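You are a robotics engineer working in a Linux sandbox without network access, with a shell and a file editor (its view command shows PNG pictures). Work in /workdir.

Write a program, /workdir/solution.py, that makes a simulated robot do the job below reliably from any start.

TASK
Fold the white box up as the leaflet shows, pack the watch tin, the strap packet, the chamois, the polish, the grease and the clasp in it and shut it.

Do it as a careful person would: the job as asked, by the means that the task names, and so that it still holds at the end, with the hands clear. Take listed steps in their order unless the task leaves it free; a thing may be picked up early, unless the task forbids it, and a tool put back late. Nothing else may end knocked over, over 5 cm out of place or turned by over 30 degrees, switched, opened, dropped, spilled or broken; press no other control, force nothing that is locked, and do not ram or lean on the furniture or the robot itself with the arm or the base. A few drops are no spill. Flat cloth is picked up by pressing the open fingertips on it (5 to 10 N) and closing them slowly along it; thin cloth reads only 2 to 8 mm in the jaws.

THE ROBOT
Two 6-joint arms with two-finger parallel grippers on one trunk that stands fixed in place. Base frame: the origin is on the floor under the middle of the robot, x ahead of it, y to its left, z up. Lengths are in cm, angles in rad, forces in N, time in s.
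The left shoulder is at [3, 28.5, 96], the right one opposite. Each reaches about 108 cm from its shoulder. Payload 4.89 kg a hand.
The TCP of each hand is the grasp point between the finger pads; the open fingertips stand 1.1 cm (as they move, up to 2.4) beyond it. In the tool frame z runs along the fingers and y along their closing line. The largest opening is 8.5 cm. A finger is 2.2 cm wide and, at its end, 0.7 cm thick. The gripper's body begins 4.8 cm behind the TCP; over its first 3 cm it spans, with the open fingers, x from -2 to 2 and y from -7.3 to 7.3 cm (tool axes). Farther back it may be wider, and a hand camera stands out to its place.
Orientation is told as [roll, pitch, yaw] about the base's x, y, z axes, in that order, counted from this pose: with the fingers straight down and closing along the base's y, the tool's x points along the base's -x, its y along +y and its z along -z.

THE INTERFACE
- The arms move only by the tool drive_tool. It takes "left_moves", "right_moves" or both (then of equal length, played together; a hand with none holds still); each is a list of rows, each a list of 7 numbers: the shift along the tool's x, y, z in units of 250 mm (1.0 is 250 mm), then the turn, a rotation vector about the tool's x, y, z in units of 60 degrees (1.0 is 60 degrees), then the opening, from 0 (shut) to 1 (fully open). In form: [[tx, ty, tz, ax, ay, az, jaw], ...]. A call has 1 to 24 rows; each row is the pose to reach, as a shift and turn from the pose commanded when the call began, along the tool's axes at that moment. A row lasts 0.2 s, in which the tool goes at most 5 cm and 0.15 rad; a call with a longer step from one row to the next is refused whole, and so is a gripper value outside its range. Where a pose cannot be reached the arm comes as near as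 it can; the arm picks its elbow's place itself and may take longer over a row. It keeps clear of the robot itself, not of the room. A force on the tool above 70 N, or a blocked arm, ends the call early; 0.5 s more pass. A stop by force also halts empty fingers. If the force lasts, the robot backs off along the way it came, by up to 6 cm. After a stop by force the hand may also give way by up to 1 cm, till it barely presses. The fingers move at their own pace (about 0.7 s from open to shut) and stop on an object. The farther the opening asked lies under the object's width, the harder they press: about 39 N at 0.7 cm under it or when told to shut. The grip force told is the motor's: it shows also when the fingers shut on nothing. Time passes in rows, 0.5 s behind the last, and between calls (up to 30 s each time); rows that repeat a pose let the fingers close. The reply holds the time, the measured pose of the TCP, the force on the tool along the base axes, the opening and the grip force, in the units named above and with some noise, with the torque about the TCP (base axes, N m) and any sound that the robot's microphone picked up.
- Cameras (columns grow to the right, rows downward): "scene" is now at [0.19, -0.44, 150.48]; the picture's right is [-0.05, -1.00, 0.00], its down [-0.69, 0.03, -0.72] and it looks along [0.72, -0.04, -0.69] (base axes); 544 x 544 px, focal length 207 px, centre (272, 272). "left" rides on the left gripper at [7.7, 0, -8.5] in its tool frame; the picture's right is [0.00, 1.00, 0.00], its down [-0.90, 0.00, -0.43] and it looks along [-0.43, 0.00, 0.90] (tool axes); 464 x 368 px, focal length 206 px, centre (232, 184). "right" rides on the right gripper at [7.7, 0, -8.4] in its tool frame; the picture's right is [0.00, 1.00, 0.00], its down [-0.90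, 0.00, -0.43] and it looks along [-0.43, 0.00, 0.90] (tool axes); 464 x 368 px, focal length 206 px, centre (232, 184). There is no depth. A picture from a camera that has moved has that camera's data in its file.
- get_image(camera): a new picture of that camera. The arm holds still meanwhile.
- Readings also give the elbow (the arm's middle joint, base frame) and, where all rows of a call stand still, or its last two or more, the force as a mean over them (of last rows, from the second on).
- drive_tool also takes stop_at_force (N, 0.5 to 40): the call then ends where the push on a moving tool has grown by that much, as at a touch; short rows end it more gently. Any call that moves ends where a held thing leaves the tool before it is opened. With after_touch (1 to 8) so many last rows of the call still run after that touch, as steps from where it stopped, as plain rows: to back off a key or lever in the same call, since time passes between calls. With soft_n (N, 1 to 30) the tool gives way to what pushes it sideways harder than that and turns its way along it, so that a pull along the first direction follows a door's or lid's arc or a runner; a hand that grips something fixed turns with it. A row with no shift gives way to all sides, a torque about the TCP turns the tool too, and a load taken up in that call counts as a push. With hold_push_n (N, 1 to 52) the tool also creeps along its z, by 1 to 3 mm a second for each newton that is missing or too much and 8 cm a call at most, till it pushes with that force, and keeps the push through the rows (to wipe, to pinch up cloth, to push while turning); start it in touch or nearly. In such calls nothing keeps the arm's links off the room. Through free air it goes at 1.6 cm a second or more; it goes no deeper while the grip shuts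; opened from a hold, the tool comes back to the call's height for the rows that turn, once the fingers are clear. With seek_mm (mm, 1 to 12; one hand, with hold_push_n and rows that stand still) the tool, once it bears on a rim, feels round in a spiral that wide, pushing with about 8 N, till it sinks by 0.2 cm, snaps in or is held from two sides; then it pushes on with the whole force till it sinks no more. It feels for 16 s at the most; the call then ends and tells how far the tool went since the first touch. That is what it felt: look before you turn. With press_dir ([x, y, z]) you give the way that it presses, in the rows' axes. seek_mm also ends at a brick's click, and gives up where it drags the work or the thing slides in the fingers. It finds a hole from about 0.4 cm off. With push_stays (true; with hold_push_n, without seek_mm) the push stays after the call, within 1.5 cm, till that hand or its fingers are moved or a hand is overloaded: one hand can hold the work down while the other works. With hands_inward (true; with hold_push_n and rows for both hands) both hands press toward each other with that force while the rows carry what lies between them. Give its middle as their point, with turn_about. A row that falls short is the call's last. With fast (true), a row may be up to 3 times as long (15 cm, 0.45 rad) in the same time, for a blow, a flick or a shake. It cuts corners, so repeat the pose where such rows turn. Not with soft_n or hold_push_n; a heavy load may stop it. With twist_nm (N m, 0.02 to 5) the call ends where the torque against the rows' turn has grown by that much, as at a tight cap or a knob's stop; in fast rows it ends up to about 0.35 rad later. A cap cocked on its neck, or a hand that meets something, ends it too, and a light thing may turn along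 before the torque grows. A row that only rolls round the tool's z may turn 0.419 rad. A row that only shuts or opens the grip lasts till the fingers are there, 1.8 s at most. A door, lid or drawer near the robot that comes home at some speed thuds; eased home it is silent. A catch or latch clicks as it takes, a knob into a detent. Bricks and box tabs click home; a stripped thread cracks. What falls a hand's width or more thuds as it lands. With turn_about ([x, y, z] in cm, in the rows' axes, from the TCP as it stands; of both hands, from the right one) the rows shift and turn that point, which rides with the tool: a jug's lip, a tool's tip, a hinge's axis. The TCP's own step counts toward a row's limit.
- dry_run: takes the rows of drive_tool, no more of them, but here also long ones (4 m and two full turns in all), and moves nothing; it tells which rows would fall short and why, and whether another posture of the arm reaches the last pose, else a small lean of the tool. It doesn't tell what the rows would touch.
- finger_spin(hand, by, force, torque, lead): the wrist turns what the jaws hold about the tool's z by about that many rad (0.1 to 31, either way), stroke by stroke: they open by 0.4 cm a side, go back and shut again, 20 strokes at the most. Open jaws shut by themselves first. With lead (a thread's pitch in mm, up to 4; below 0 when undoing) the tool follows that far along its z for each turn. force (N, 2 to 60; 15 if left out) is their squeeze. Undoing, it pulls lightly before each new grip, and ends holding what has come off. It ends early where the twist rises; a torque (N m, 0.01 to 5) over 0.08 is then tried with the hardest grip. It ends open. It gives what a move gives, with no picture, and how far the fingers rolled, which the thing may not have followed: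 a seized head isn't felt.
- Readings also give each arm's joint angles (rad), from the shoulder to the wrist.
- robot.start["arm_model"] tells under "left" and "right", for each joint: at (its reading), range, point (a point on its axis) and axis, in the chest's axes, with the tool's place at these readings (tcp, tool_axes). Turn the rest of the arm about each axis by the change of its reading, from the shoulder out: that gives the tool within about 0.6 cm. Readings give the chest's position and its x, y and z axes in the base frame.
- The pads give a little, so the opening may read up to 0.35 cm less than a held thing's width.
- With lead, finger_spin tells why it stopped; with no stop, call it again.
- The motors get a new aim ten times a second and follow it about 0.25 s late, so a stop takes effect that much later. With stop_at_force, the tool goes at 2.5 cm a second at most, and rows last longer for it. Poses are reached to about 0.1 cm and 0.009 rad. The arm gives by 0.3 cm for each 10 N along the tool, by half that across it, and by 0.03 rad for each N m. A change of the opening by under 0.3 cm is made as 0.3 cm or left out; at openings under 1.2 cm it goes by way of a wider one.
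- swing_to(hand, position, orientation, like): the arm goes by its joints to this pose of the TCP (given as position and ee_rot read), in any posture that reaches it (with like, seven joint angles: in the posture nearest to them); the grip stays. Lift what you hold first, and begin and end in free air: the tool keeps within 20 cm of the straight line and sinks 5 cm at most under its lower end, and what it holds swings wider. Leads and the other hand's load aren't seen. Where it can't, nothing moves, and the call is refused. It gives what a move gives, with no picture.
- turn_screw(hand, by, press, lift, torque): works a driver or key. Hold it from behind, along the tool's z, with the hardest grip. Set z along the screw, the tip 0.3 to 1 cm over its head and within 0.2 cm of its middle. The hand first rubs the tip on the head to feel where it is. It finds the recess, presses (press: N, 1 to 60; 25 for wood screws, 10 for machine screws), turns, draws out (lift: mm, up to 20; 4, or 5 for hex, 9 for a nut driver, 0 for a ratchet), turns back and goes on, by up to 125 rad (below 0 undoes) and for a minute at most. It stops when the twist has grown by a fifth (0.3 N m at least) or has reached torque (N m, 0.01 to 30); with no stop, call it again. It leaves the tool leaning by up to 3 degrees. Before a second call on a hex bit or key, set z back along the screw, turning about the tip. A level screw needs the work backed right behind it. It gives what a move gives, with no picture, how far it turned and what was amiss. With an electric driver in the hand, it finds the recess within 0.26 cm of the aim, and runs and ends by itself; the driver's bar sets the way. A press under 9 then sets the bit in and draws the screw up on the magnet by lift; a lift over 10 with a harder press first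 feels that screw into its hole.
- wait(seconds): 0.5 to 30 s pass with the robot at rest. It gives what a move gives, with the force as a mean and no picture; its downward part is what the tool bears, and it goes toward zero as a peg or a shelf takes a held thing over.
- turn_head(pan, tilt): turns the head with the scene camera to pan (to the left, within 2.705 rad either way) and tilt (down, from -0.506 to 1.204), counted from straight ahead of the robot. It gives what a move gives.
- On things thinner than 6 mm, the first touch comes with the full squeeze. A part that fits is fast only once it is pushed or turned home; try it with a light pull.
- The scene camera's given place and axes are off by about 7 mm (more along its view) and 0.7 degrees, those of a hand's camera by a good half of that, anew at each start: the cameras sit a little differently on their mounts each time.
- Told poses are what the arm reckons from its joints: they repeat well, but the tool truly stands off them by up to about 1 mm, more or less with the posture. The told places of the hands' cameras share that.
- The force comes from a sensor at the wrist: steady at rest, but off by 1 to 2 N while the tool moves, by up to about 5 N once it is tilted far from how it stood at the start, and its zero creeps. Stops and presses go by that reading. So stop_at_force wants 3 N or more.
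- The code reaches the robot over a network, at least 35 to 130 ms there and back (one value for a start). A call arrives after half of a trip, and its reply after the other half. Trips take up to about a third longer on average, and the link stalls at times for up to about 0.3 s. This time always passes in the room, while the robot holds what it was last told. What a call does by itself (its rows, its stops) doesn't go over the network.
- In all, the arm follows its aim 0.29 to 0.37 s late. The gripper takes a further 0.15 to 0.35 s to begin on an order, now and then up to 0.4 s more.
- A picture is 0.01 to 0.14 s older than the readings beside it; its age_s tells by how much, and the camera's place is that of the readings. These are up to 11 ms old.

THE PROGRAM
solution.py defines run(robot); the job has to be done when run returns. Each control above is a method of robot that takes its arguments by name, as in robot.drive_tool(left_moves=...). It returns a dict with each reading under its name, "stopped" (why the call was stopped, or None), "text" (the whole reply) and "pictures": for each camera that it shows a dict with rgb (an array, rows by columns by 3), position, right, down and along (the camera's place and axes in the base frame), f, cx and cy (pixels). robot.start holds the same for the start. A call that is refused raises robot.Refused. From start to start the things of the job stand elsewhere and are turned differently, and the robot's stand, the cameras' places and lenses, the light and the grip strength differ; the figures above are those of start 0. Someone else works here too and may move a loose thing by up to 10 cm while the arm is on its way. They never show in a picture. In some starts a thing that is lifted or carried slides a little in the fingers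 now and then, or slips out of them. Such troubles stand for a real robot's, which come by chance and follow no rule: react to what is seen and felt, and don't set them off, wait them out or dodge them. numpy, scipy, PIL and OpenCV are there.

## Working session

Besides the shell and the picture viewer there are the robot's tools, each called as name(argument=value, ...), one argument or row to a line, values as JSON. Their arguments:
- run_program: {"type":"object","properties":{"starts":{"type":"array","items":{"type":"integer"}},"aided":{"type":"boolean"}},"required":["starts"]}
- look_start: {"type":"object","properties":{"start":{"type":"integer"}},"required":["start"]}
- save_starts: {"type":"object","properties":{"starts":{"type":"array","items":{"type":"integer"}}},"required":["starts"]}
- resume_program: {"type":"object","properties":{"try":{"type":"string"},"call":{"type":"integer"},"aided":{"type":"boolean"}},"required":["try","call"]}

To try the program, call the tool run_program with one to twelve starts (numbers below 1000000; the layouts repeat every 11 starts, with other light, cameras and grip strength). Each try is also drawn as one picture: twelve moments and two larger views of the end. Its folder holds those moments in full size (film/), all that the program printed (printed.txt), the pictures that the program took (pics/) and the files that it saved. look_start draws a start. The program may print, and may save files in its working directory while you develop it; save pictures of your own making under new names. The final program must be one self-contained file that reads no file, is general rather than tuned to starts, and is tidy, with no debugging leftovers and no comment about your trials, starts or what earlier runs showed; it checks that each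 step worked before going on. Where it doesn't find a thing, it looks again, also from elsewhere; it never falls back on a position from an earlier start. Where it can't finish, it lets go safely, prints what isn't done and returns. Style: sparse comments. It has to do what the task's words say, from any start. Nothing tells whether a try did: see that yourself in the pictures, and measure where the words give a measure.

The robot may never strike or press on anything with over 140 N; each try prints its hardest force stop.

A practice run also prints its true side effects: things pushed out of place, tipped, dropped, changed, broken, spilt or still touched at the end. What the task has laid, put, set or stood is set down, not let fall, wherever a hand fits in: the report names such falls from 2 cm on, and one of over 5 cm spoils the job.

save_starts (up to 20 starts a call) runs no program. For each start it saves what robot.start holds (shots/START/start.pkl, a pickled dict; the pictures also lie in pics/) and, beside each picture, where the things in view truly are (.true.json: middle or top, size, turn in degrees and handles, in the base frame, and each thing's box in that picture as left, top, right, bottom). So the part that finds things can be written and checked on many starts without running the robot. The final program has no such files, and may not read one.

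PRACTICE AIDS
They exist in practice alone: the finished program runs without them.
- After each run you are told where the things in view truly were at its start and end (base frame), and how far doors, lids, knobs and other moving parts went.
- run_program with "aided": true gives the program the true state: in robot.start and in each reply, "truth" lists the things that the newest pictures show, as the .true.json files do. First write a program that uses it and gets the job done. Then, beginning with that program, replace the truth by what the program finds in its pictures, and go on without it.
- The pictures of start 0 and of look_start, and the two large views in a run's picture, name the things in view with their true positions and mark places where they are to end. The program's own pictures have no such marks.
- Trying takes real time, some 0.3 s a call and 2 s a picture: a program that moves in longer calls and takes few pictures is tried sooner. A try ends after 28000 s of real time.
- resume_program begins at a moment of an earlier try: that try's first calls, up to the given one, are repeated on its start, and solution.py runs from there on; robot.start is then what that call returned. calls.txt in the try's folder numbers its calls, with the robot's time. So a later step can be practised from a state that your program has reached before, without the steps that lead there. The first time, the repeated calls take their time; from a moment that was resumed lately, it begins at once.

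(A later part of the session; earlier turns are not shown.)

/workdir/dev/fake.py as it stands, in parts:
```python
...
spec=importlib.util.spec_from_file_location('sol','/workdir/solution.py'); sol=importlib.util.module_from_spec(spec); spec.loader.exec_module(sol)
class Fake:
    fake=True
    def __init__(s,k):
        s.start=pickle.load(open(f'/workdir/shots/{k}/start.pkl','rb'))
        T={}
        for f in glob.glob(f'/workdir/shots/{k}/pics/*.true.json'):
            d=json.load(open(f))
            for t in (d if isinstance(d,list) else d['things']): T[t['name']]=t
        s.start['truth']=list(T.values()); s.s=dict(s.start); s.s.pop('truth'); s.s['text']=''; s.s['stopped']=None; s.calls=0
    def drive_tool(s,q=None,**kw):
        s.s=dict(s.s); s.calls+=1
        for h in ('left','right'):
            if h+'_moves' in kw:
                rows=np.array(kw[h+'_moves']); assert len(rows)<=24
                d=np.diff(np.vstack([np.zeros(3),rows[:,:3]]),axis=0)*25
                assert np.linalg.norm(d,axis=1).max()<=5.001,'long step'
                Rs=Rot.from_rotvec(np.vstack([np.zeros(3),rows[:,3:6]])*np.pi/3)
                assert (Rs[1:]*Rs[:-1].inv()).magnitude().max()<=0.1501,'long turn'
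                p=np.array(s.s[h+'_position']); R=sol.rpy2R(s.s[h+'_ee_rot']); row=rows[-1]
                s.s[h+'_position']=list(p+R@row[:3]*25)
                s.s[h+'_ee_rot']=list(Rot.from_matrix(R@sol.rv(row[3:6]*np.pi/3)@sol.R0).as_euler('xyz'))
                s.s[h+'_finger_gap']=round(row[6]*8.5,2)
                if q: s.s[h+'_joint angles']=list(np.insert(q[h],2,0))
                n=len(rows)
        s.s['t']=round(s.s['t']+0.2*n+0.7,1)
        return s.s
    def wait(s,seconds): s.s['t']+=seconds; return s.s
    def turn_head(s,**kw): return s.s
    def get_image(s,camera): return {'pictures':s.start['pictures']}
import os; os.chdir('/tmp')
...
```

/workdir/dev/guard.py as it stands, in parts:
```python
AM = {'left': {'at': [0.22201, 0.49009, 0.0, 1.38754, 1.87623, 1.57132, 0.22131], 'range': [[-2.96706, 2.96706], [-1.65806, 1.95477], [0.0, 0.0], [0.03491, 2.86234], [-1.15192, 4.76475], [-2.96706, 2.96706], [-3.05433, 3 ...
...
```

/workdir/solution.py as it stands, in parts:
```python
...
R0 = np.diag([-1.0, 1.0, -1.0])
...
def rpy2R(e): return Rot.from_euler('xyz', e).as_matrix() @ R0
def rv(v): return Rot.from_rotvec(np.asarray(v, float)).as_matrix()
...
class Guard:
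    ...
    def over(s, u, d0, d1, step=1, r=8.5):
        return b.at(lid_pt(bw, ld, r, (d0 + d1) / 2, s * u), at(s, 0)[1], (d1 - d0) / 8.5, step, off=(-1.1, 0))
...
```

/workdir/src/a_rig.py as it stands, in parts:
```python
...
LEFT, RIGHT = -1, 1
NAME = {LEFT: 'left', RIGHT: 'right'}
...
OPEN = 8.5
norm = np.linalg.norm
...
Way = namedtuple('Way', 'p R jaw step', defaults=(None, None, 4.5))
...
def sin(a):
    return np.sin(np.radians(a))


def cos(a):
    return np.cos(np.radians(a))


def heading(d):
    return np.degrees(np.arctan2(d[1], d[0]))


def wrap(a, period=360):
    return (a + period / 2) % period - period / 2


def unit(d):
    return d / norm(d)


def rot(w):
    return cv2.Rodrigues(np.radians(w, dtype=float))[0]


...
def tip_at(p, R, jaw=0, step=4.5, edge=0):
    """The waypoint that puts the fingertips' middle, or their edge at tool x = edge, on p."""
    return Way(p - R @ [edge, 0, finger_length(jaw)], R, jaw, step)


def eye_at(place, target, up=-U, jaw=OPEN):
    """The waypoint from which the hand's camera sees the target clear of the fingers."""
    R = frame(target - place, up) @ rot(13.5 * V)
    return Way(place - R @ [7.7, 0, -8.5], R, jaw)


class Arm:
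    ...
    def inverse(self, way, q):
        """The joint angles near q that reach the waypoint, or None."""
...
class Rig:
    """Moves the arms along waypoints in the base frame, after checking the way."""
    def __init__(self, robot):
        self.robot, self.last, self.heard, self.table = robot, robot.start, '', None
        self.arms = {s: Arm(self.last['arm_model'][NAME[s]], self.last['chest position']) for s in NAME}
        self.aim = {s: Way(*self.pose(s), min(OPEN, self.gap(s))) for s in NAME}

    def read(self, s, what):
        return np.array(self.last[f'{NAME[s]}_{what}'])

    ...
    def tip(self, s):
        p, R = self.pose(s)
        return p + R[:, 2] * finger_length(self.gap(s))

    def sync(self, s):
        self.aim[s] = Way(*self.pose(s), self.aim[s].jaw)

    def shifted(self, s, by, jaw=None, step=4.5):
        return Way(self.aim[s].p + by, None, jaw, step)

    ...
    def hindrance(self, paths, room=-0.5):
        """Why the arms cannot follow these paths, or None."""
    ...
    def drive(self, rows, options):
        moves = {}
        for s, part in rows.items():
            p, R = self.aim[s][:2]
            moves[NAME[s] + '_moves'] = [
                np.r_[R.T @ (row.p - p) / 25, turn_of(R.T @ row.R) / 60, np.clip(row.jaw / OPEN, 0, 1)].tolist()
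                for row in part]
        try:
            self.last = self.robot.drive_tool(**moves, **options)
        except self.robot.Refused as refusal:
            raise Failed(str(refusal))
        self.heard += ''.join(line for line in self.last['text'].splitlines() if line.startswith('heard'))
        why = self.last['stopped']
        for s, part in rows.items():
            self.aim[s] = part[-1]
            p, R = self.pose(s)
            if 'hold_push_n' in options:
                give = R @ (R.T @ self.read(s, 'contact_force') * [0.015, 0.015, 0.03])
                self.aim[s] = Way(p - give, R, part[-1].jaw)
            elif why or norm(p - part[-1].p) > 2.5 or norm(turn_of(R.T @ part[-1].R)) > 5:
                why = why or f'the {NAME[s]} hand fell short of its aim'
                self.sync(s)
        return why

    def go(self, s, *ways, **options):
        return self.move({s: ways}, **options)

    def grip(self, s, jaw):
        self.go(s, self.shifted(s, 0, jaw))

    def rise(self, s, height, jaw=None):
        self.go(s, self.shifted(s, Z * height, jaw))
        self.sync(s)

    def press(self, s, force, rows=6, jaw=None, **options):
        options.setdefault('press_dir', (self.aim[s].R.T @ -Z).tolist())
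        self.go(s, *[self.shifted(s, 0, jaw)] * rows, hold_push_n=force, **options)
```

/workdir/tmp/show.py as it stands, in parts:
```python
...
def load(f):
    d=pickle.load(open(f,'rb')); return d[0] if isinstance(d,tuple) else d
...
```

```bash
cd /workdir; cat > src/b_box.py <<'EOF'


HALF_U, HALF_V, WALL, CARD = 10.15, 8.65, 4.8, 0.3
TOP, LID, FLAP = 0.72, 16.25, 4.3


def mirrored(half):
    return half + [(-u, v) for u, v in half[::-1]]


def blank_panels():
    """name: (parent, a point of the hinge, the way the panel runs from it, outline), all laid flat."""
    panels = {
        'floor': (None, (0, 0), (0, 1), mirrored([(10.15, -8.65), (10.15, 8.65)])),
        'front': ('floor', (0, -8.65), (0, -1), mirrored([(10.0, -13.45), (10.0, -8.65)])),
        'top': ('front', (0, -13.45), (0, -1), mirrored([(9.8, -14.17), (9.8, -13.45)])),
        'inner': ('top', (0, -14.17), (0, -1), mirrored([(9.8, -18.83), (9.8, -14.17)])),
        'back': ('floor', (0, 8.65), (0, 1), mirrored([(10.0, 8.65), (10.0, 13.45)])),
        'lid': ('back', (0, 13.45), (0, 1), mirrored([(9.7, 13.45), (9.7, 29.7)])),
        'flap': ('lid', (0, 29.7), (0, 1), mirrored([(9.3, 29.7), (8.3, 34.0)]))}
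    side = np.array([(10.15, -8.2), (15.05, -8.2), (15.05, 8.2), (10.15, 8.2)])
    ear = np.array([(10.4, 8.2), (15.0, 8.2), (15.0, 12.3), (14.2, 13.8), (10.4, 13.8)])
    wing = np.array([(9.7, 13.8), (12.3, 15.3), (13.8, 18.5), (13.8, 27.6), (9.7, 29.2)])
    for s in NAME:
        panels['side', s] = ('floor', (s * 10.15, 0), (s, 0), side * (s, 1))
        panels['wing', s] = ('lid', (s * 9.7, 0), (s, 0), wing * (s, 1))
        for e in (-1, 1):
            panels['ear', s, e] = (('side', s), (0, e * 8.2), (0, e), ear * (s, e))
    return panels


PANELS = blank_panels()


class Box:
    """The box's place and the angles of its hinges, each named after the panel that it carries."""

    def __init__(self, x, y, z, yaw):
        self.state = dict.fromkeys(PANELS, 0.0) | dict(x=x, y=y, z=z, yaw=yaw)

    def changed(self, values):
        box = Box(0, 0, 0, 0)
        box.state = self.state | values
        return box

    @property
    def origin(self):
        return np.array([self.state[k] for k in 'xyz'])

    @property
    def axes(self):
        return rot(Z * self.state['yaw'])

    def world(self, p):
        return self.origin + np.asarray(p) @ self.axes.T

    def local(self, p):
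        return (p - self.origin) @ self.axes

    def frame(self, z, x):
        return self.axes @ frame(z, x)

    def at(self, p, R, jaw=0, step=4.5, edge=0):
        return tip_at(self.world(p), R, jaw, step, edge)

    def eye(self, place, target, up=-V):
        return eye_at(self.world(place), self.world(target), self.axes @ up)

    def placements(self):
        placed = {None: (self.axes, self.origin)}
        for name, (parent, hinge, runs, _) in PANELS.items():
            R, t = placed[parent]
            Q, hinge = rot(np.array([runs[1], -runs[0], 0]) * self.state[name]), np.array([*hinge, CARD / 2])
            placed[name] = R @ Q, t + R @ (hinge - Q @ hinge)
        return placed

    def solids(self):
        """The corners of each panel."""
        placed = self.placements()
        return [np.array([(*p, z) for z in (0, CARD) for p in panel[3]]) @ placed[name][0].T + placed[name][1]
                for name, panel in PANELS.items()]
EOF
cat > src/d_fold.py <<'EOF'


def outward(a):
    """The direction of a panel of the box's front that is folded up by a."""
    return np.array([0, -cos(a), sin(a)])


def backward(a):
    return np.array([0, cos(a), sin(a)])


def on_inner_wall(front, rolled, r, top_most=75):
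    """The point of the inner wall's outside at r from its crease."""
    crease = [0, -HALF_V, CARD / 2] + WALL * outward(front) + TOP * outward(front + min(rolled, top_most))
    return crease + r * outward(front + rolled) - CARD / 2 * outward(front + rolled + 90)


def on_lid(back, lid, r, inward=0, u=0):
    crease = [u, HALF_V, CARD / 2] + WALL * backward(back)
    return crease + r * backward(back + lid) + inward * backward(back + lid + 90)


class Folder:
    """The hand motions that fold the box. The card springs back, so each crease is overbent."""

    def __init__(self, rig, box):
        self.rig, self.box = rig, box

    def hold_floor(self, s, u, v):
        box = self.box
        R = box.frame(-Z * cos(15) - s * U * sin(15), s * U)
        self.rig.go(s, box.at([u, v, 10], R), box.at([u, v, 1.1], R, step=3), box.at([u, v, 0.6], R, step=0.5))
        self.rig.press(s, 26, 5, push_stays=True, press_dir=[0, 0, 1])

    def fold_side(self, s):
        """A fingertip comes up under the side where it overhangs the table and lays it over."""
        box, v = self.box, -7

        def behind(a, step=1.4):
            lean, r = np.clip((150 - a) * 0.6, 0, 30), np.interp(a, [60, 110], [3.7, 4.2])
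            p = [s * (HALF_U + r * cos(a) + 0.15 * sin(a)), np.interp(a, [50, 120], [v, 1.5]),
                 0.15 + r * sin(a) - 0.15 * cos(a)]
            return box.at(p, box.frame(-Z * cos(lean) - s * U * sin(lean), s * U), step=step, edge=-1.1)

        R = behind(0).R
        under = [box.at([s * u, v, z], R, step=step, edge=-1.1)
                 for u, z, step in ((17, 9, 4.5), (17, 1, 4.5), (16.5, -1.5, 1.5), (15.3, -2, 1), (14.2, -1, 1))]
        self.rig.go(s, *under, *map(behind, range(0, 131, 10)), *[behind(a, 1) for a in np.linspace(135, 172, 7)])
        self.rig.go(s, *map(behind, (160, 150, 140, 130, 120, 110, 100, 93, 86, 79, 72, 60)),
                    box.at([s * 14.5, 1.5, 10], R))

    def fold_ear(self, s, e):
        """The inner finger sweeps the ear round, then the jaws close on it and the side."""
        box, out, along = self.box, s * U, e * V
        R, gap = box.frame(-Z, -V), 1.2 if e > 0 else 2.2

        def sweep(a, clear=0):
            p = [s * (HALF_U + 0.3), e * 8.2, 2] + 3.6 * (along * cos(a) - out * sin(a))
            p += (0.15 + clear) * (out * cos(a) + along * sin(a))
            return p + out * (3.8 + 0.38 * np.clip(3 * cos(a), -1, 1)) + along * 1.1 * np.clip(3 * sin(a), -1, 1)

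        pinch = np.array([s * (HALF_U + 0.15 - gap / 2), e * 5.2, 2])
        self.rig.go(s, box.at(sweep(-50, 1.5) + Z * 7, R, 6.8), box.at(sweep(-50, 1.5), R, 6.8),
                    *[box.at(sweep(a), R, 6.8, 1.8) for a in np.linspace(-50, 135, 12)],
                    box.at(pinch + out * 0.5, R, 5.3, 1), *[box.at(pinch, R, gap, 1)] * 4)
        self.rig.go(s, *[box.at(pinch + out * 0.3, R, 3.8, 1)] * 2, box.at(pinch + out * 0.3 + Z * 7, R, 3.8, 2))

    def brace(self, s):
        """One finger presses the floor down while the other keeps the side upright."""
        R = self.box.frame(-Z * cos(20) - V * sin(20), -V)
        self.rig.go(s, *[self.box.at([s * u, 5.5, z], R, 7, step, -1.1)
                         for u, z, step in ((8.75, 9, 4.5), (8.75, 1.2, 2), (6.95, 1, 0.6), (6.95, 0.4, 0.3))])
        self.rig.press(s, 35, push_stays=True)

    def roll_wall(self, s):
        """One finger raises the front wall and tips its top over while the other keeps the side
        upright. Then the jaws turn across the wall and close on it, which folds the inner wall down."""
        box = self.box

        def spread(p, swing, tilt, gap=OPEN, step=1, pitch=0, on_side=False):
            flat = np.array([s * cos(swing), sin(swing), 0])
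            y, z = flat * cos(tilt) - Z * sin(tilt), -Z * cos(tilt) - flat * sin(tilt)
            x = np.array([s * sin(swing), -cos(swing), 0])
            p = np.array(p, float)
            if on_side:
                p[0] = s * (HALF_U + 0.15 + 1.1 * abs(sin(swing))) - y[0] * (gap + 0.38)
            return box.at(p + y * (gap / 2 + 0.38), box.frame(z * cos(pitch) - x * sin(pitch), x), gap, step)

        def pusher(front, rolled, r, tilt):
            return on_inner_wall(front, rolled, r) + [s * 6.6, -1.15, 0.38 * sin(tilt)]

        ways = [spread([s * 6.6, v, z], 0, 0, step=step, pitch=30)
                for v, z, step in ((-22.5, 9, 4.5), (-22.5, -2, 3), (-19.2, -1.9, 1))]
        for f in np.linspace(0, 1, 11):
            p = pusher(80 * f, 0, 3.3, 0) - Z * 0.55 * (1 - f)
            ways.append(spread(p, 38 * f, 36 * f, step=1.6, pitch=30 - 15 * f))
        p = pusher(90, 0, 3, 36)
        self.rig.go(s, *ways, spread(p, 38, 36, pitch=15))
        self.rig.go(s, spread(p, 38, 36, step=0.4, pitch=15, on_side=True))

        ways = []
        for rolled in range(10, 81, 10):
            p = pusher(90, rolled, np.interp(rolled, [0, 30, 60, 80], [3, 3.8, 4.3, 5]), 25)
            tilt, rest = np.degrees(np.arcsin(np.clip((p[2] - 3.4) / 8.9, 0.1, 0.62))), max(0, 1 - rolled / 60)
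            ways.append(spread(p, 38 * rest, tilt, step=0.4, pitch=15 * rest, on_side=True))
        self.rig.go(s, *ways)
        p = np.array([s * (HALF_U + 0.05 - 8.88 * cos(tilt)), p[1] + 0.1, p[2] - 0.2])
        self.rig.go(s, spread(p, 0, tilt, step=0.3), *[spread(p, a, -6) for a in (0, -30, -60, -90)],
                    spread(p, -90, 15))

        def astride(rolled):
            inside = on_inner_wall(90, rolled, np.interp(rolled, [80, 130, 180], [4.2, 3.3, 2.6]), 65) + U * p[0]
            across = inside - [p[0], -HALF_V - 0.2, np.interp(rolled, [90, 140], [3.4, 2.5])]
            tilt = np.degrees(np.arcsin(unit(across)[2]))
            return spread(inside + unit(across) * 0.38, -90, tilt, norm(across), 0.3)

        self.rig.go(s, *[astride(82)] * 4)
        for first, last in ((85, 120), (125, 150), (155, 165), (170, 180)):
            self.rig.go(s, *[astride(a)._replace(jaw=astride(a + 5).jaw) for a in range(first, last + 1, 5)])

    def seat_tabs(self, s):
        """The jaws steer the tabs over their slots and let go; the palm then pushes them home."""
        rig, box = self.rig, self.box
        R = box.frame(-Z * cos(55) - s * U * sin(55), -s * U)
        rig.heard = ''
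        for v in (-8.05, -7.85, -8.25):
            if 'click' not in rig.heard:
                rig.go(s, box.at([s * 0.4, v, 2.8], R, 1.36, 0.3))
            for force, jaw in ((8, 1.36), (8, 0.4), (22, 0.4), (25, 1.36), (42, 1.36), (52, 1.36)):
                if 'click' not in rig.heard:
                    rig.press(s, force, jaw=jaw)
        rig.go(s, box.at([0, -8.3, 3.6], R, 2.1, 0.6))
        rig.rise(s, 6)
        return 'click' in rig.heard

    def hold_front_top(self, s, force):
        box, R = self.box, self.box.frame(-Z * cos(62) + V * sin(62), -V)
        self.rig.go(s, box.at([-s * 2, -8.15, 9], R), box.at([-s * 2, -8.15, 5.6], R, 0, 1.5, 1.1))
        self.rig.press(s, force, 7, push_stays=True)

    def lid_finger(self, s, p, slope, u, clear=0):
        """A fingertip from side s behind the point p of the lid."""
        behind = backward(slope - 90) * (0.15 + 0.8 * sin(slope) + clear)
        under = np.interp(slope, [0, 60, 100], [2.6, 1.6, 0]) * max(0, cos(slope))
        R = self.box.frame(-Z * cos(40) - s * U * sin(40), s * U)
        return self.box.at(p + s * u * U + behind - Z * under, R, 0, 3)

    def lid_stroke(self, s, slope, r=None):
        r = r or np.interp(slope, [40, 160], [11.5, 9.5])
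        back = min(90, slope * 0.7)
        return self.lid_finger(s, on_lid(back, slope - back, r), slope, 11.5)

    def pinch_front(self, s):
        box, R = self.box, self.box.frame(-Z, -s * U)
        p = np.array([s * 2, -8.29, 1.8])
        self.rig.go(s, box.at(p + Z * 6, R, 3), box.at(p, R, 3, 2))
        self.rig.go(s, box.at(p, R, 0.85))
        self.rig.grip(s, 0)

    def lift_lid(self, s, advance):
        """Hand s, on the front wall, tips the box so that the other can get under the lid, and then
        moves the box farther onto the table."""
        rig, box, other, held = self.rig, self.box, -s, self.rig.aim[s]
        pivot = np.array([0, -8.8, 0])

        def carried(tilt, dv, dz=0.4):
            Q = rot(box.axes @ U * tilt)
            return Way(box.world(pivot + [0, dv, dz]) + Q @ (held.p - box.world(pivot)), Q @ held.R, 0, 2)

        p = pivot + Z * 0.4 + 30.25 * backward(15)
        beside = self.lid_finger(other, p, 15, 16.5, 1.5)
        rig.go(other, rig.shifted(other, box.axes @ [other * 0.6, 0, 1.8], step=1),
               rig.shifted(other, box.axes @ [other * 0.6, 0, 10]), box.at([other * 17, 19, 12], beside.R))
        rig.sync(other)
        rig.go(s, carried(0, 0), carried(15, 0))
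        rig.go(other, beside, self.lid_finger(other, p, 15, 12.3, 1.5))
        paths = {s: [], other: []}
        for f in np.linspace(0, 1, 22)[1:]:
            tilt = 15 * (1 - f)
            p = pivot + [0, advance * f, 0.4] + 17.45 * backward(tilt) + WALL * backward(tilt + 72 * f)
            paths[s].append(carried(tilt, advance * f))
            paths[other].append(self.lid_finger(other, p + 8 * backward(tilt + 100 * f), tilt + 100 * f, 12.3 - f))
        rig.move(paths)
        rig.go(s, carried(0, advance, 0))
        box.state['x'], box.state['y'], _ = box.world(V * advance)
        rig.go(other, *[self.lid_stroke(other, a, 8) for a in range(90, 29, -10)], self.lid_stroke(other, 22))
        rig.grip(s, 3)
        rig.rise(s, 7)

    def crease_lid(self, s):
        """Bends the back wall and the lid well forward, so that they stay up."""
        self.rig.go(s, *[self.lid_stroke(s, a) for a in range(30, 161, 10)])
        self.rig.go(s, *[self.lid_stroke(s, a) for a in range(150, 59, -10)], self.box.at([s * 20, 17, 15], self.rig.aim[s].R))

    def bend_flap(self, s):
        box, back, lid = self.box, self.box.state['back'], self.box.state['lid']

        def pinch(bent, eased=0, jaw=0, away=0, step=2):
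            runs = backward(back + lid - 2 * eased + bent)
            z = -unit(runs + s * U)
            p = on_lid(back - eased, lid - eased, LID, u=s * 5) + runs * 2 - z * away
            return box.at(p, box.frame(z, s * U - runs), jaw, step)

        near = pinch(0, 0, 6.8, 4.5, 4)
        self.rig.go(s, near._replace(p=near.p + box.axes @ U * s * 4), pinch(0, 0, 6.8))
        self.rig.go(s, *[pinch(0, jaw=0.85)] * 4, *[pinch(0)] * 3)
        self.rig.go(s, *[pinch(a, a / 7) for a in range(10, 121, 10)])
        self.rig.go(s, *[pinch(a, (a - 77) / 2.4) for a in range(110, 59, -10)], *[pinch(60, -7, 3.8)] * 3,
                    pinch(60, -4, 3.8, 8, 3))

    def fold_wings(self):
        """Each wing is bent, pressed flat on the lid and set upright while the other hand holds the lid."""
        rig, box, back, lid = self.rig, self.box, self.box.state['back'], self.box.state['lid']

        def pinch(s, bent, jaw=0, away=0, step=2):
            runs = s * U * cos(bent) + backward(back + lid + 90) * sin(bent)
            z = -backward(back + lid) * cos(44) - runs * sin(44)
            return box.at(on_lid(back, lid, 8, u=s * 9.7) + runs * 1.9 - z * away, box.frame(z, runs), jaw, step)

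        def clamp(s, u, outer, inner, step=1, r=8.5):
            p = on_lid(back, lid, r, (outer + inner) / 2, s * u)
            return box.at(p, pinch(s, 0).R, inner - outer, step, -1.1)

        def beside(s, way):
            return way._replace(p=way.p + box.axes @ [s * 11, -5, 5], step=4.5)

        rig.move({s: [beside(s, pinch(s, 0, 6.8, 3))] for s in NAME})
        rig.move({s: [pinch(s, 0, 6.8, 7, 3), pinch(s, 0, 6.8)] + [pinch(s, 0, 0.85)] * 4 + [pinch(s, 0)] * 3
                  for s in NAME})
        for s in NAME:
            rig.go(s, *[pinch(s, a) for a in np.linspace(8, 108, 14)])
            rig.go(s, *[pinch(s, a) for a in np.linspace(100, 58, 6)], *[pinch(s, 58, 2.55)] * 3,
                   pinch(s, 58, 2.55, 5, 3), clamp(s, 15.5, -2, 2.1, 3, 11), clamp(s, 13, -2, 2.1, 3))
            rig.go(s, clamp(s, 9.2, -2, 2.3, 0.7), clamp(s, 8.8, -0.7, 2.3, 0.7), clamp(s, 7.5, -0.3, 2.3, 0.7))
            rig.go(s, clamp(s, 7, -0.2, 1.7), clamp(s, 6.6, -0.2, 1), *[clamp(s, 6.4, 0.1, 0.1)] * (5 if s < 0 else 20))
        for s in NAME:
            eased = ((6.4, 1.4), (6.4, 1.4), (6.5, 2.6), (6.7, 3.6), (7, 4.6), (7.5, 5.5), (10, 5.5))
            rig.go(s, *[clamp(s, u, -0.3, inner) for u, inner in eased], clamp(s, 13, -0.5, 5.5, 2),
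                   clamp(s, 15, -0.5, 5.5, 3, 11))
            rig.go(s, pinch(s, 93, 4.7, 7, 3), pinch(s, 93, 4.7), *[pinch(s, 93, 0.85)] * 3, *[pinch(s, 93)] * 3)
        rig.move({s: [pinch(s, 93, 2.55)] * 4 + [pinch(s, 93, 2.55, 7, 3), beside(s, pinch(s, 93, 2.55, 7))]
                  for s in NAME})

    def shut_lid(self, s):
        """Hand s holds the box, then tucks the flap in. The other stands the back wall up, which takes
        the wings inside, and keeps it upright with one finger while its second finger lowers the lid."""
        rig, box, other, u = self.rig, self.box, -s, -s * 8.3

        def push(back, lid, gap=0, roll=0, clear=0, out=0, r=7, step=1.2):
            p = on_lid(back, lid, r, -0.15 - clear, u + other * out)
            p += backward(-roll) * (gap / 2 + 0.75 * np.clip((180 - back - lid - roll) / 30, 0, 1))
            return box.at(p, box.frame(-backward(90 - roll) * cos(42) + s * U * sin(42), -s * U), gap, step, 1.1)

        def corner(lid, clear=0, behind=0):
            span = [0, HALF_V + 0.2 + behind, 3.3 + clear] - on_lid(90, lid, 7, -0.15 - clear)
            return push(90, lid, norm(span), np.degrees(np.arctan2(-span[2], span[1])), clear)

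        def finger(u, v, z, step, edge=0):
            return box.at([u, v, z], box.frame(-Z * cos(8) + V * sin(8), -V), 0, step, edge)

        def on_flap(bent, dv=0, step=0.6):
            end = on_lid(90, 65, LID) + FLAP * backward(155 + bent)
            return finger(u * 0.75, end[1] - 0.25 + dv, max(5.35, end[2] - 1), step, -1.1)

        back, lid = box.state['back'] - 9, box.state['lid'] - 9
        rig.go(other, push(back, lid, clear=2, out=12, r=12, step=4.5), push(back, lid, clear=2, out=4, step=3),
               push(back, lid, clear=2))
        self.hold_front_top(s, 25)
        rig.go(other, *[push(b, 24.5) for b in (40, 55, 70, 82, 91)])
        opening = ((26, 2, 8), (28, 4, 16), (30, 6, 24), (36, 8, 30), (45, 8.4, 33), (55, 8.2, 35))
        rig.go(other, *[push(91, *step) for step in opening], *[corner(65)] * 2)
        rig.go(s, rig.shifted(s, box.axes @ [0, -0.3, 1.3], step=1), rig.shifted(s, box.axes @ [0, -5, 2], step=2),
               on_flap(60, -3, 2), on_flap(55, -0.5))
        rig.sync(s)
        rig.go(s, *map(on_flap, range(60, 106, 9)))
        rig.move({s: [finger(u * 0.75, -7.35, z, 2, -1.1) for z in (6, 5.5, 5.35, 5.35, 5.35, 5.35)],
                  other: [corner(a) for a in (68, 71, 74, 77, 80, 82)]})
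        rig.go(s, finger(u * 0.75, -9.5, 6, 1), finger(u * 0.5, -9.5, 10, 2), finger(0, -6.3, 9.5, 2),
               finger(0, -6.3, 4.85, 0.6))
        rig.go(other, corner(82, 0.5, 0.5), Way(corner(82, 4, 1).p + box.axes @ [other * 12, 0, 6], step=4))
        rig.rise(s, 10)
EOF
python3 --version; grep -n "Python\|version" runs/046_start6/printed.txt | head -2
cat > dev/hook1.py <<'EOF'

import pickle, os, sys
AMSRC
def log(*a):
    with open('log.txt', 'a') as f: print(*a, file=f)
np.set_printoptions(suppress=True, precision=2, linewidth=200)
TN = {'front': 'front wall', 'top': 'wall top', 'inner': 'inner wall', 'back': 'back wall', 'lid': 'lid', 'flap': 'lid flap'}
for s_ in NAME:
    TN['side', s_] = NAME[s_] + ' side'; TN['wing', s_] = NAME[s_] + ' lid wing'
    for e_, n_ in ((-1, 'front'), (1, 'back')): TN['ear', s_, e_] = f'{NAME[s_]} {n_} ear'
def short(k): return k if isinstance(k, str) else k[0][0].upper() + ''.join('LR'[x > 0] if i == 0 else 'fb'[x > 0] for i, x in enumerate(k[1:]))
class Spy:
    """Wraps the robot: keeps the truth and counts calls."""
    def __init__(s, robot):
        s.r = robot; s.start = dict(robot.start); s.start.setdefault('arm_model', AM); s.truth = {}; s.seen = set(); s.n = 0
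        s.fake = getattr(type(robot), 'fake', False); s.Refused = robot.Refused; s.note(robot.start)
    def note(s, r):
        for t in r.get('truth') or []: s.truth[t['name']] = t; s.seen.add(t['name'])
    def __getattr__(s, k):
        def f(**kw):
            s.n += 1
            if k != 'get_image': s.seen = set()
            r = getattr(s.r, k)(**kw); s.note(r)
            if r.get('stopped'): log('  stopped', s.n, r['stopped'][:150])
            for l in r.get('text', '').splitlines():
                if l.startswith('heard'): log('  ', l)
            return r
        return f
    def box(s):
        t = s.truth['white box']; yaw = t['yaw']
        for n in ('front wall', 'back wall'):
            if 'white box ' + n in s.seen:
                a = np.array(s.truth['white box ' + n]['axis']) * (1 if n == 'back wall' else -1)
                if abs(a[2]) < 0.02: yaw += wrap(heading(a) - yaw) / 2; break
        st = dict(x=t['centre'][0], y=t['centre'][1], z=74.0, yaw=yaw)
        return st | {k: s.truth['white box ' + n]['now'] for k, n in TN.items() if 'white box ' + n in s.seen}
def fmt(st): return ' '.join(f'{short(k)}={v:.2f}' if k in ('x', 'y', 'z', 'yaw') else f'{short(k)}={v:.0f}' for k, v in st.items() if abs(v) > 1.5 or k == 'y')
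EOF
python3 - <<'EOF'
am=[l for l in open('/workdir/dev/guard.py') if l.startswith('AM =')][0]
s=open('/workdir/dev/hook1.py').read().replace('AMSRC\n',am); open('/workdir/dev/hook1.py','w').write(s)
EOF
cat > dev/c1.py <<'EOF'

LAY = {(76, -7): 59, (79, -3): 59, (82, -6): 63, (79, -10): 59, (81, -9): 59, (78, 0): 63, (79, -6): 59, (80, -16): 59, (82, 1): 59, (79, -12): 63, (75, -19): 59}
class Tab:
    def __init__(s, e): s.edge = e
    def height_over(s, C): return (np.hypot(np.maximum(0, s.edge - C[:, 0]), np.maximum(0, C[:, 2] - 74)) - C[:, 3]).min()
class Dev:
    def __init__(self, robot):
        self.spy = Spy(robot); self.rig = Rig(self.spy); self.box = Box(0, 0, 74, 0); self.box.state |= self.spy.box(); self.fold = Folder(self.rig, self.box); self.k = 0
        self.edge = LAY[min(LAY, key=lambda k: norm(self.box.origin[:2] - k))]; self.rig.table = Tab(self.edge)
    def shoot(self, tag, *cams):
        if self.spy.fake: return
        pics = {c: self.spy.get_image(camera=NAME.get(c, 'scene'))['pictures'][NAME.get(c, 'scene')] for c in cams}
        st = self.spy.box(); self.box.state |= {k: st[k] for k in ('x', 'y', 'yaw')}
        last = {k: v for k, v in self.rig.last.items() if k not in ('pictures', 'truth')}
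        self.k += 1; pickle.dump(dict(pics=pics, box=st, truth=self.spy.truth, last=last, model=self.spy.start['arm_model']), open(f'{self.k:02d}_{tag}.pkl', 'wb'))
        log(tag, self.spy.n, last['t'], fmt(st))
    def home(self, s): return self.box.eye([s * 13, -5, 33], [s * 2, 0, 0])
    def side_view(self, s): return self.box.eye([s * 27, -4, 32], [s * 2, 5, 5])
    def aside(self, s): return Way(np.array([self.edge + 1, -s * 38, 100.0]), frame(-Z, -U), OPEN)
    def look(self, tag, *hands, view=None):
        self.rig.move({s: [(view or self.home)(s)] for s in hands})
        for s in hands: self.rig.sync(s)
        self.shoot(tag, *hands, 0)
    def survey(self):
        self.spy.turn_head(pan=0, tilt=0.85)
        for (x, y, z), (tx, ty) in (((64, 22, 114), (72, 19)), ((70, 17, 112), (93, 12)), ((76, 40, 110), (90, 41)), ((62, 42, 110), (68, 43))):
            self.rig.move({s: [eye_at(np.array([x, -s * y, z], float), np.array([tx, -s * ty, 74.0]))] for s in NAME})
            self.shoot('survey', -1, 1, *([0] if x == 62 else []))
    def drag(self):
        rig, box = self.rig, self.box
        goal = box.changed(dict(x=self.edge + 4.4, y=0, yaw=-90)); C = np.array([0, 4, CARD])
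        turn = wrap(-90 - box.state['yaw']); a, b = box.world(C), goal.world(C); s = LEFT if a[1] > 0 else RIGHT
        R = rot(-Z * turn / 2) @ frame(-Z, -U)
        rig.move({s: [tip_at(a + Z * 10, R, OPEN), tip_at(a + Z * 1.5, R, OPEN, 3)], -s: [self.aside(-s)]})
        rig.go(s, tip_at(a - Z, R, OPEN, 0.3), stop_at_force=4); log('touch', rig.tip(s), rig.read(s, 'contact_force'))
        rig.press(s, 14, 4); log('press', rig.tip(s), rig.read(s, 'contact_force'), rig.gap(s))
        p = rig.aim[s].p; n = int(max(norm(b - a) * 2, abs(turn) / 3, 4))
        ways = [Way(p + (b - a) * min(1, 2 * f), rot(Z * turn * np.interp(f, [0.25, 1], [0, 1])) @ R) for f in np.linspace(0, 1, n)]
        rig.go(s, *ways, hold_push_n=14); log('dragged', rig.tip(s), rig.read(s, 'contact_force'), rig.gap(s))
        rig.rise(s, 10); box.state |= goal.state
        self.look('dragged', s); rig.go(s, self.aside(s))
    def tour(self):
        for s in NAME:
            for place, target, up in (([s * 13, -5, 33], [s * 2, 0, 0], -V), ([s * 6, 6, 24], [0, 8, 0], -s * U), ([s * 2, 6, 40], [0, 8, 0], -V), ([s * 18, 8, 22], [s * 4, 8, 0], s * U), ([s * 2, -12, 20], [0, 6, 0], -V)):
                self.rig.go(s, self.box.eye(place, target, up)); self.shoot('tour', s)
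            self.rig.go(s, self.aside(s))
        self.shoot('tour', 0)
    def tray(self):
        f, rig = self.fold, self.rig
        f.hold_floor(1, 2.5, 1.5); self.look('held', -1); f.fold_side(-1); self.look('side', -1)
        rig.rise(1, 10); rig.go(1, self.aside(1))
        f.hold_floor(-1, -2.5, 1.5); self.look('held', 1); f.fold_side(1); self.look('side', 1)
        for e in (1, -1): f.fold_ear(1, e)
        self.look('ears', 1); rig.rise(-1, 10); rig.go(-1, self.aside(-1))
        f.hold_floor(1, 5, 3); self.look('held', -1)
        for e in (1, -1): f.fold_ear(-1, e)
        self.look('ears', -1); rig.rise(1, 10); rig.go(1, self.aside(1))
        f.brace(-1); self.look('braced', 1); f.roll_wall(1); log('seated', f.seat_tabs(1)); self.look('wall', 1)
    def lid(self):
        f, rig, box = self.fold, self.rig, self.box
        f.pinch_front(1); log('gap', rig.gap(1)); f.lift_lid(1, max(70, self.edge + 9.2) - box.state['x']); log('reckoned', fmt(box.state)); self.shoot('lifted', 0)
        f.hold_front_top(1, 30); f.crease_lid(-1); self.look('creased', -1, view=self.side_view)
        box.state |= dict(back=44, lid=34)
        f.bend_flap(-1); rig.rise(1, 6); self.look('flap', -1, 1, view=self.side_view)
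        f.fold_wings(); self.look('wings', -1, 1, view=self.side_view)
    def shut(self):
        self.fold.shut_lid(1); self.look('shut', -1, 1, view=self.side_view); self.look('shut', -1, 1)
def run(robot):
    d = Dev(robot)
    try: d.survey(); d.drag(); d.tour(); d.tray(); d.lid(); d.shut()
    except Failed as e:
        import traceback; print('FAILED', e, [f'{f.name}:{f.lineno}' for f in traceback.extract_tb(e.__traceback__)][1:-2]); log('FAILED', e)
EOF
cat > mk.sh <<'EOF'
#!/bin/sh
cd /workdir; cat src/a_rig.py src/b_box.py src/d_fold.py dev/hook1.py "$@" > solution.py
EOF
python3 - <<'EOF'
s=open('/workdir/dev/fake.py').read()
s=s.replace("    fake=True\n","    fake=True\n    class Refused(Exception): pass\n")
s=s.replace("s.calls=0\n","s.calls=0\n        s.arms={h:sol.Arm(s.start['arm_model'][h],s.start['chest position']) for h in ('left','right')}\n",1)
s=s.replace("sol.rpy2R(s.s[h+'_ee_rot'])","Rot.from_euler('xyz',s.s[h+'_ee_rot']).as_matrix()@R0").replace("sol.rv(row[3:6]*np.pi/3)@sol.R0","sol.rot(row[3:6]*60)@R0")
s=s.replace("                if q: s.s[h+'_joint angles']=list(np.insert(q[h],2,0))\n","""                q=np.array(s.s[h+'_joint angles'])[sol.Arm.JOINTS]
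                for r in rows:
                    q2=s.arms[h].inverse(sol.Way(p+R@r[:3]*25,R@sol.rot(r[3:6]*60)),q)
                    if np.abs(q2-q).max()>0.45: print('fast joint',h,s.calls,(q2-q).round(2))
                    q=q2
                s.s[h+'_joint angles']=list(np.insert(q,2,0))
""")
s=s.replace("class Fake:","""R0=np.diag([-1.,1,-1])
import traceback
mv=sol.Rig.move
def move(self,paths,**o):
    for room in (0.5,1.5):
        w=self.hindrance(paths,room)
        if w: print('  near',room,w,[f'{f.name}:{f.lineno}' for f in traceback.extract_stack()[-4:-1]]); break
    return mv(self,paths,**o)
sol.Rig.move=move
class Fake:""")
open('/workdir/dev/fake.py','w').write(s)
EOF
./mk.sh dev/c1.py; time python3 dev/fake.py 2 9
```

```text
Python 3.13.15
== start 2
  near 0.5 the left arm does not reach there ['run:710', 'tour:685', 'go:230']
FAILED the left arm does not reach there ['tour:685', 'go:230']
t 35.6 calls 14
== start 9
  near 0.5 the left arm does not reach there ['run:710', 'tour:685', 'go:230']
FAILED the left arm does not reach there ['tour:685', 'go:230']
t 34.4 calls 14
real	0m1.706s
user	0m1.697s
sys	0m0.101s
```

```bash
cd /workdir; cat > tmp/t.py <<'EOF'
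import sys; sys.path.insert(0,'/workdir')
from solution import *
st=pickle.load(open('/workdir/shots/2/start.pkl','rb'))
box=Box(67.4,0,74,-90)
for s in NAME:
    arm=Arm(st['arm_model'][NAME[s]],st['chest position']); q0=np.array(st[NAME[s]+'_joint angles'])[Arm.JOINTS]
    for place, target, up in (([s * 13, -5, 33], [s * 2, 0, 0], -V), ([s * 8, 2, 24], [s*2, 8, 0], -s * U), ([s * 8, -6, 38], [0, 8, 0], -V), ([s * 20, 3, 22], [s * 4, 8, 0], s * U), ([s * 2, -12, 20], [0, 6, 0], -V),([s * 27, -4, 32], [s * 2, 5, 5],-V)):
        w=box.eye(place,target,up); print(s,place,w.p,arm.inverse(w,q0))
EOF
python3 tmp/t.py
```

```text
-1 [-13, -5, 33] [69.28 10.1  98.29] [0.16 0.52 1.35 1.82 1.24 0.14]
-1 [-8, 2, 24] [72.09 10.98 87.25] [0.11 0.59 1.7  2.59 1.13 1.69]
-1 [-8, -6, 38] [ 69.99   6.43 104.56] [0.27 0.46 1.31 1.93 1.4  0.29]
-1 [-20, 3, 22] [71.51  9.69 91.1 ] [ 0.16  0.53  1.64  2.46  1.23 -1.41]
-1 [-2, -12, 20] [66.21  1.62 90.19] [0.45 0.54 1.74 2.77 1.7  0.44]
-1 [-27, -4, 32] [71.14 21.25 99.79] [-0.14  0.44  1.55  1.86  0.83 -0.19]
1 [13, -5, 33] [ 69.28 -10.1   98.29] [0.16 0.52 1.35 1.82 1.24 0.14]
1 [8, 2, 24] [ 72.09 -10.98  87.25] [0.11 0.59 1.7  2.59 1.13 1.69]
1 [8, -6, 38] [ 69.99  -6.43 104.56] [0.27 0.46 1.31 1.93 1.4  0.29]
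1 [20, 3, 22] [71.51 -9.69 91.1 ] [ 0.16  0.53  1.64  2.46  1.23 -1.41]
1 [2, -12, 20] [66.21 -1.62 90.19] [0.45 0.54 1.74 2.77 1.7  0.44]
1 [27, -4, 32] [ 71.14 -21.25  99.79] [-0.14  0.44  1.55  1.86  0.83 -0.19]
```

```bash
cd /workdir; python3 - <<'EOF'
s=open('dev/c1.py').read()
s=s.replace("([s * 6, 6, 24], [0, 8, 0], -s * U), ([s * 2, 6, 40], [0, 8, 0], -V), ([s * 18, 8, 22], [s * 4, 8, 0], s * U)","([s * 8, 2, 24], [s * 2, 8, 0], -s * U), ([s * 8, -6, 38], [0, 8, 0], -V), ([s * 20, 3, 22], [s * 4, 8, 0], s * U)")
open('dev/c1.py','w').write(s)
EOF
./mk.sh dev/c1.py; time python3 dev/fake.py 2 7
```

```text
== start 2
t 402.7 calls 149
== start 7
t 400.9 calls 149
real	0m11.538s
user	0m11.612s
sys	0m0.060s
```

run_program(
  starts=[2,9],
  aided=true,
)

```text
start 2: the program ran to its end; ended at 39 s after 27 calls; force stops 0; side effects: none; picture: runs/047_start2/film.png
truly, at the start (base frame, cm): white box middle [82.4, -6.3, 74.1], turned 31.0 degrees; watch tin middle [78.4, -31.2, 75.1], turned -5.0 degrees; white box inside top [82.3, -6.2, 74.3], turned 31.0 degrees; strap packet middle [79.3, -42.6, 74.9], turned -50.0 degrees; chamois middle [72.8, 32.1, 74.8], turned -79.0 degrees; polish middle [90.6, -36.3, 74.9], turned 71.0 degrees; grease middle [82.8, 50.7, 74.9], turned -53.0 degrees; clasp middle [78.2, 39.6, 74.8], turned -70.0 degrees; ink pad middle [33.5, -86.2, 76.8], turned 180.0 degrees; white box lid flap middle [66.3, 21.0, 74.1], turned to 0.0 degrees (shut 90.0, open 0.0); white box lid middle [71.4, 12.3, 74.1], turned to -0.0 degrees (shut 90.0, open 0.0); white box left lid wing middle [61.3, 6.7, 74.1], turned to 0.0 degrees (shut 90.0, open 0.0); rubber stamp middle [22.5, -92.0, 79.9], turned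 180.0 degrees; white box right lid wing middle [81.2, 18.5, 74.1], turned to 0.0 degrees (shut 90.0, open 0.0)
truly, at the end (base frame, cm): white box middle [73.4, -5.1, 74.2], turned 20.0 degrees; watch tin middle [78.4, -31.2, 75.1], turned -5.0 degrees; white box inside top [73.3, -5.0, 74.3], turned 20.0 degrees; strap packet middle [79.3, -42.6, 74.9], turned -50.0 degrees; chamois middle [72.8, 32.1, 74.8], turned -79.0 degrees; polish middle [90.6, -36.3, 74.9], turned 71.0 degrees; grease middle [82.8, 50.7, 74.9], turned -53.0 degrees; clasp middle [78.2, 39.6, 74.8], turned -70.0 degrees; white box left side middle [61.6, -9.4, 74.2], turned to 0.1 degrees (shut 90.0, open 0.0); white box left back ear middle [57.8, 0.9, 74.2], turned to 0.1 degrees (shut 90.0, open 0.0); white box left front ear middle [65.5, -20.0, 74.2], turned to 0.0 degrees (shut 90.0, open 0.0); white box back wall middle [69.6, 5.3, 74.1], turned to -0.0 degrees (shut 90.0, open 0.0); white box front wall middle [77.2, -15.5, 74.2], turned to 0.0 degrees (shut 90.0, open 0.0); white box wall top middle [78.1, -18.1, 74.2], turned to 0.0 degrees (shut 90.0, open 0.0); white box left lid wing middle [55.0, 11.5, 74.2], turned to 0.0 degrees (shut 90.0, open 0.0); white box inner wall middle [79.1, -20.6, 74.2], turned to 0.0 degrees (shut 90.0, open 0.0)
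truly, parts that move: white box lid flap turns from 90 (shut) to 0 (open) degrees: 0 at the start, 0 to 0 on the way, 0 at the end; white box lid turns from 90 (shut) to 0 (open) degrees: -0 at the start, -0 to -0 on the way, 0 at the end; white box left lid wing turns from 90 (shut) to 0 (open) degrees: 0 at the start, 0 to 0 on the way, 0 at the end; white box right lid wing turns from 90 (shut) to 0 (open) degrees: 0 at the start, 0 to 0 on the way, 0 at the end; white box left front ear turns from 90 (shut) to 0 (open) degrees: -0 at the start, -0 to -0 on the way, 0 at the end; white box left side turns from 90 (shut) to 0 (open) degrees: 0 at the start, 0 to 0.1 on the way, 0.1 at the end; white box front wall turns from 90 (shut) to 0 (open) degrees: -0 at the start, -0 to -0 on the way, 0 at the end; white box wall top turns from 90 (shut) to 0 (open) degrees: -0 at the start, -0 to -0 on the way, 0 at the end
FAILED the left arm does not reach there ['tour:685']

start 9: the program ran to its end; ended at 32 s after 25 calls; force stops 0; side effects: none; picture: runs/047_start9/film.png
truly, at the start (base frame, cm): white box middle [79.4, -11.5, 74.1], turned 161.0 degrees; watch tin middle [93.8, -41.9, 75.1], turned 161.0 degrees; white box inside top [79.4, -11.6, 74.3], turned 161.0 degrees; strap packet middle [78.9, -52.5, 74.9], turned 118.0 degrees; chamois middle [88.3, 31.0, 74.8], turned -20.0 degrees; polish middle [98.1, -49.2, 74.9], turned -106.0 degrees; grease middle [108.5, 15.1, 74.9], turned -146.0 degrees; clasp middle [69.7, 30.8, 74.8], turned -128.0 degrees; ink pad middle [33.5, -96.2, 76.8], turned 180.0 degrees; white box right front ear middle [71.3, 3.3, 74.1], turned to -0.0 degrees (shut 90.0, open 0.0); white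 box right side middle [67.6, -7.4, 74.1], turned to 0.0 degrees (shut 90.0, open 0.0); rubber stamp middle [22.5, -102.0, 79.9], turned 180.0 degrees; white box right back ear middle [64.0, -17.8, 74.1], turned to 0.0 degrees (shut 90.0, open 0.0); white box wall top middle [84.0, 1.6, 74.1], turned to -0.0 degrees (shut 90.0, open 0.0)
truly, at the end (base frame, cm): white box middle [74.1, 0.7, 74.2], turned 171.0 degrees; watch tin middle [93.8, -41.9, 75.1], turned 161.0 degrees; white box inside top [74.1, 0.5, 74.3], turned 171.0 degrees; strap packet middle [78.9, -52.5, 74.9], turned 118.0 degrees; chamois middle [88.3, 31.0, 74.8], turned -20.0 degrees; polish middle [98.1, -49.2, 74.9], turned -106.0 degrees; grease middle [108.5, 15.1, 74.9], turned -146.0 degrees; clasp middle [69.7, 30.8, 74.8], turned -128.0 degrees; white box lid flap middle [69.3, -30.7, 74.1], turned to 0.0 degrees (shut 90.0, open 0.0); white box lid middle [70.9, -20.7, 74.2], turned to -0.0 degrees (shut 90.0, open 0.0); white box right lid wing middle [59.4, -19.2, 74.2], turned to -0.0 degrees (shut 90.0, open 0.0); white box left lid wing middle [82.2, -22.7, 74.2], turned to 0.0 degrees (shut 90.0, open 0.0); white box right front ear middle [63.4, 13.7, 74.2], turned to 0.0 degrees (shut 90.0, open 0.0); white box inner wall middle [76.7, 17.0, 74.2], turned to 0.0 degrees (shut 90.0, open 0.0); white box wall top middle [76.2, 14.4, 74.2], turned to 0.0 degrees (shut 90.0, open 0.0); white box front wall middle [75.8, 11.7, 74.2], turned to 0.0 degrees (shut 90.0, open 0.0)
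truly, parts that move: white box right front ear turns from 90 (shut) to 0 (open) degrees: -0 at the start, -0 to -0 on the way, 0 at the end; white box right side turns from 90 (shut) to 0 (open) degrees: 0 at the start, 0 to 0 on the way, 0 at the end; white box right back ear turns from 90 (shut) to 0 (open) degrees: 0 at the start, 0 to 0.1 on the way, 0.1 at the end; white box wall top turns from 90 (shut) to 0 (open) degrees: -0 at the start, -0 to -0 on the way, 0 at the end; white box back wall turns from 90 (shut) to 0 (open) degrees: -0 at the start, -0 to -0 on the way, 0 at the end; white box lid turns from 90 (shut) to 0 (open) degrees: -0 at the start, -0 to -0 on the way, -0 at the end; white box right lid wing turns from 90 (shut) to 0 (open) degrees: 0 at the start, 0 to 0 on the way, -0 at the end; white box left back ear turns from 90 (shut) to 0 (open) degrees: 0 at the start, 0 to 0 on the way, 0 at the end
FAILED the left arm does not reach there ['tour:685']
```

```bash
cd /workdir; cat runs/047_start2/log.txt runs/047_start9/log.txt | cut -c1-200
```

```text
survey 4 4.5 x=82.40 y=-6.30 z=74.00 yaw=30.83
survey 7 6.1 x=82.40 y=-6.30 z=74.00 yaw=30.83
survey 10 8.3 x=82.40 y=-6.30 z=74.00 yaw=30.83
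survey 14 10.1 x=82.40 y=-6.30 z=74.00 yaw=30.83
  stopped 16 stopped in row 8 (right hand): the force on the tool changed by as much as was asked; the commanded pose now lies on the row's line, as far along as t
touch [80.3  -2.83 74.3 ] [-0.1 -0.2  1.2]
press [80.31 -2.84 74.29] [-4.1 -2.  13.6] 8.56
dragged [71.39  0.22 74.02] [ 1.3  0.7 11.5] 8.8
  stopped 20 stopped in row 3 (right hand): the held thing left the tool; the commanded pose is now the measured one
dragged 24 31.6 x=73.40 y=-5.10 z=74.00 yaw=19.94
tour 27 38.6 x=73.40 y=-5.10 z=74.00 yaw=19.94
FAILED the left arm does not reach there
survey 4 4.5 x=79.40 y=-11.50 z=74.00 yaw=160.83
survey 7 6.3 x=79.40 y=-11.50 z=74.00 yaw=160.83
survey 10 8.3 x=79.40 y=-11.50 z=74.00 yaw=160.83
survey 14 9.9 x=79.40 y=-11.50 z=74.00 yaw=160.83
  stopped 16 stopped in row 8 (right hand): the force on the tool changed by as much as was asked; the commanded pose now lies on the row's line, as far along as t
touch [ 78.08 -15.24  74.27] [-0.2 -0.3  1.3]
press [ 78.1  -15.23  74.26] [-4.2 -1.7 14.4] 8.56
dragged [71.52  0.01 73.82] [ 1.1 -1.5 11.7] 8.8
  stopped 20 stopped in row 3 (right hand): the held thing left the tool; the commanded pose is now the measured one
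dragged 24 29.7 x=74.10 y=0.70 z=74.00 yaw=171.19
FAILED the left arm does not reach there
```

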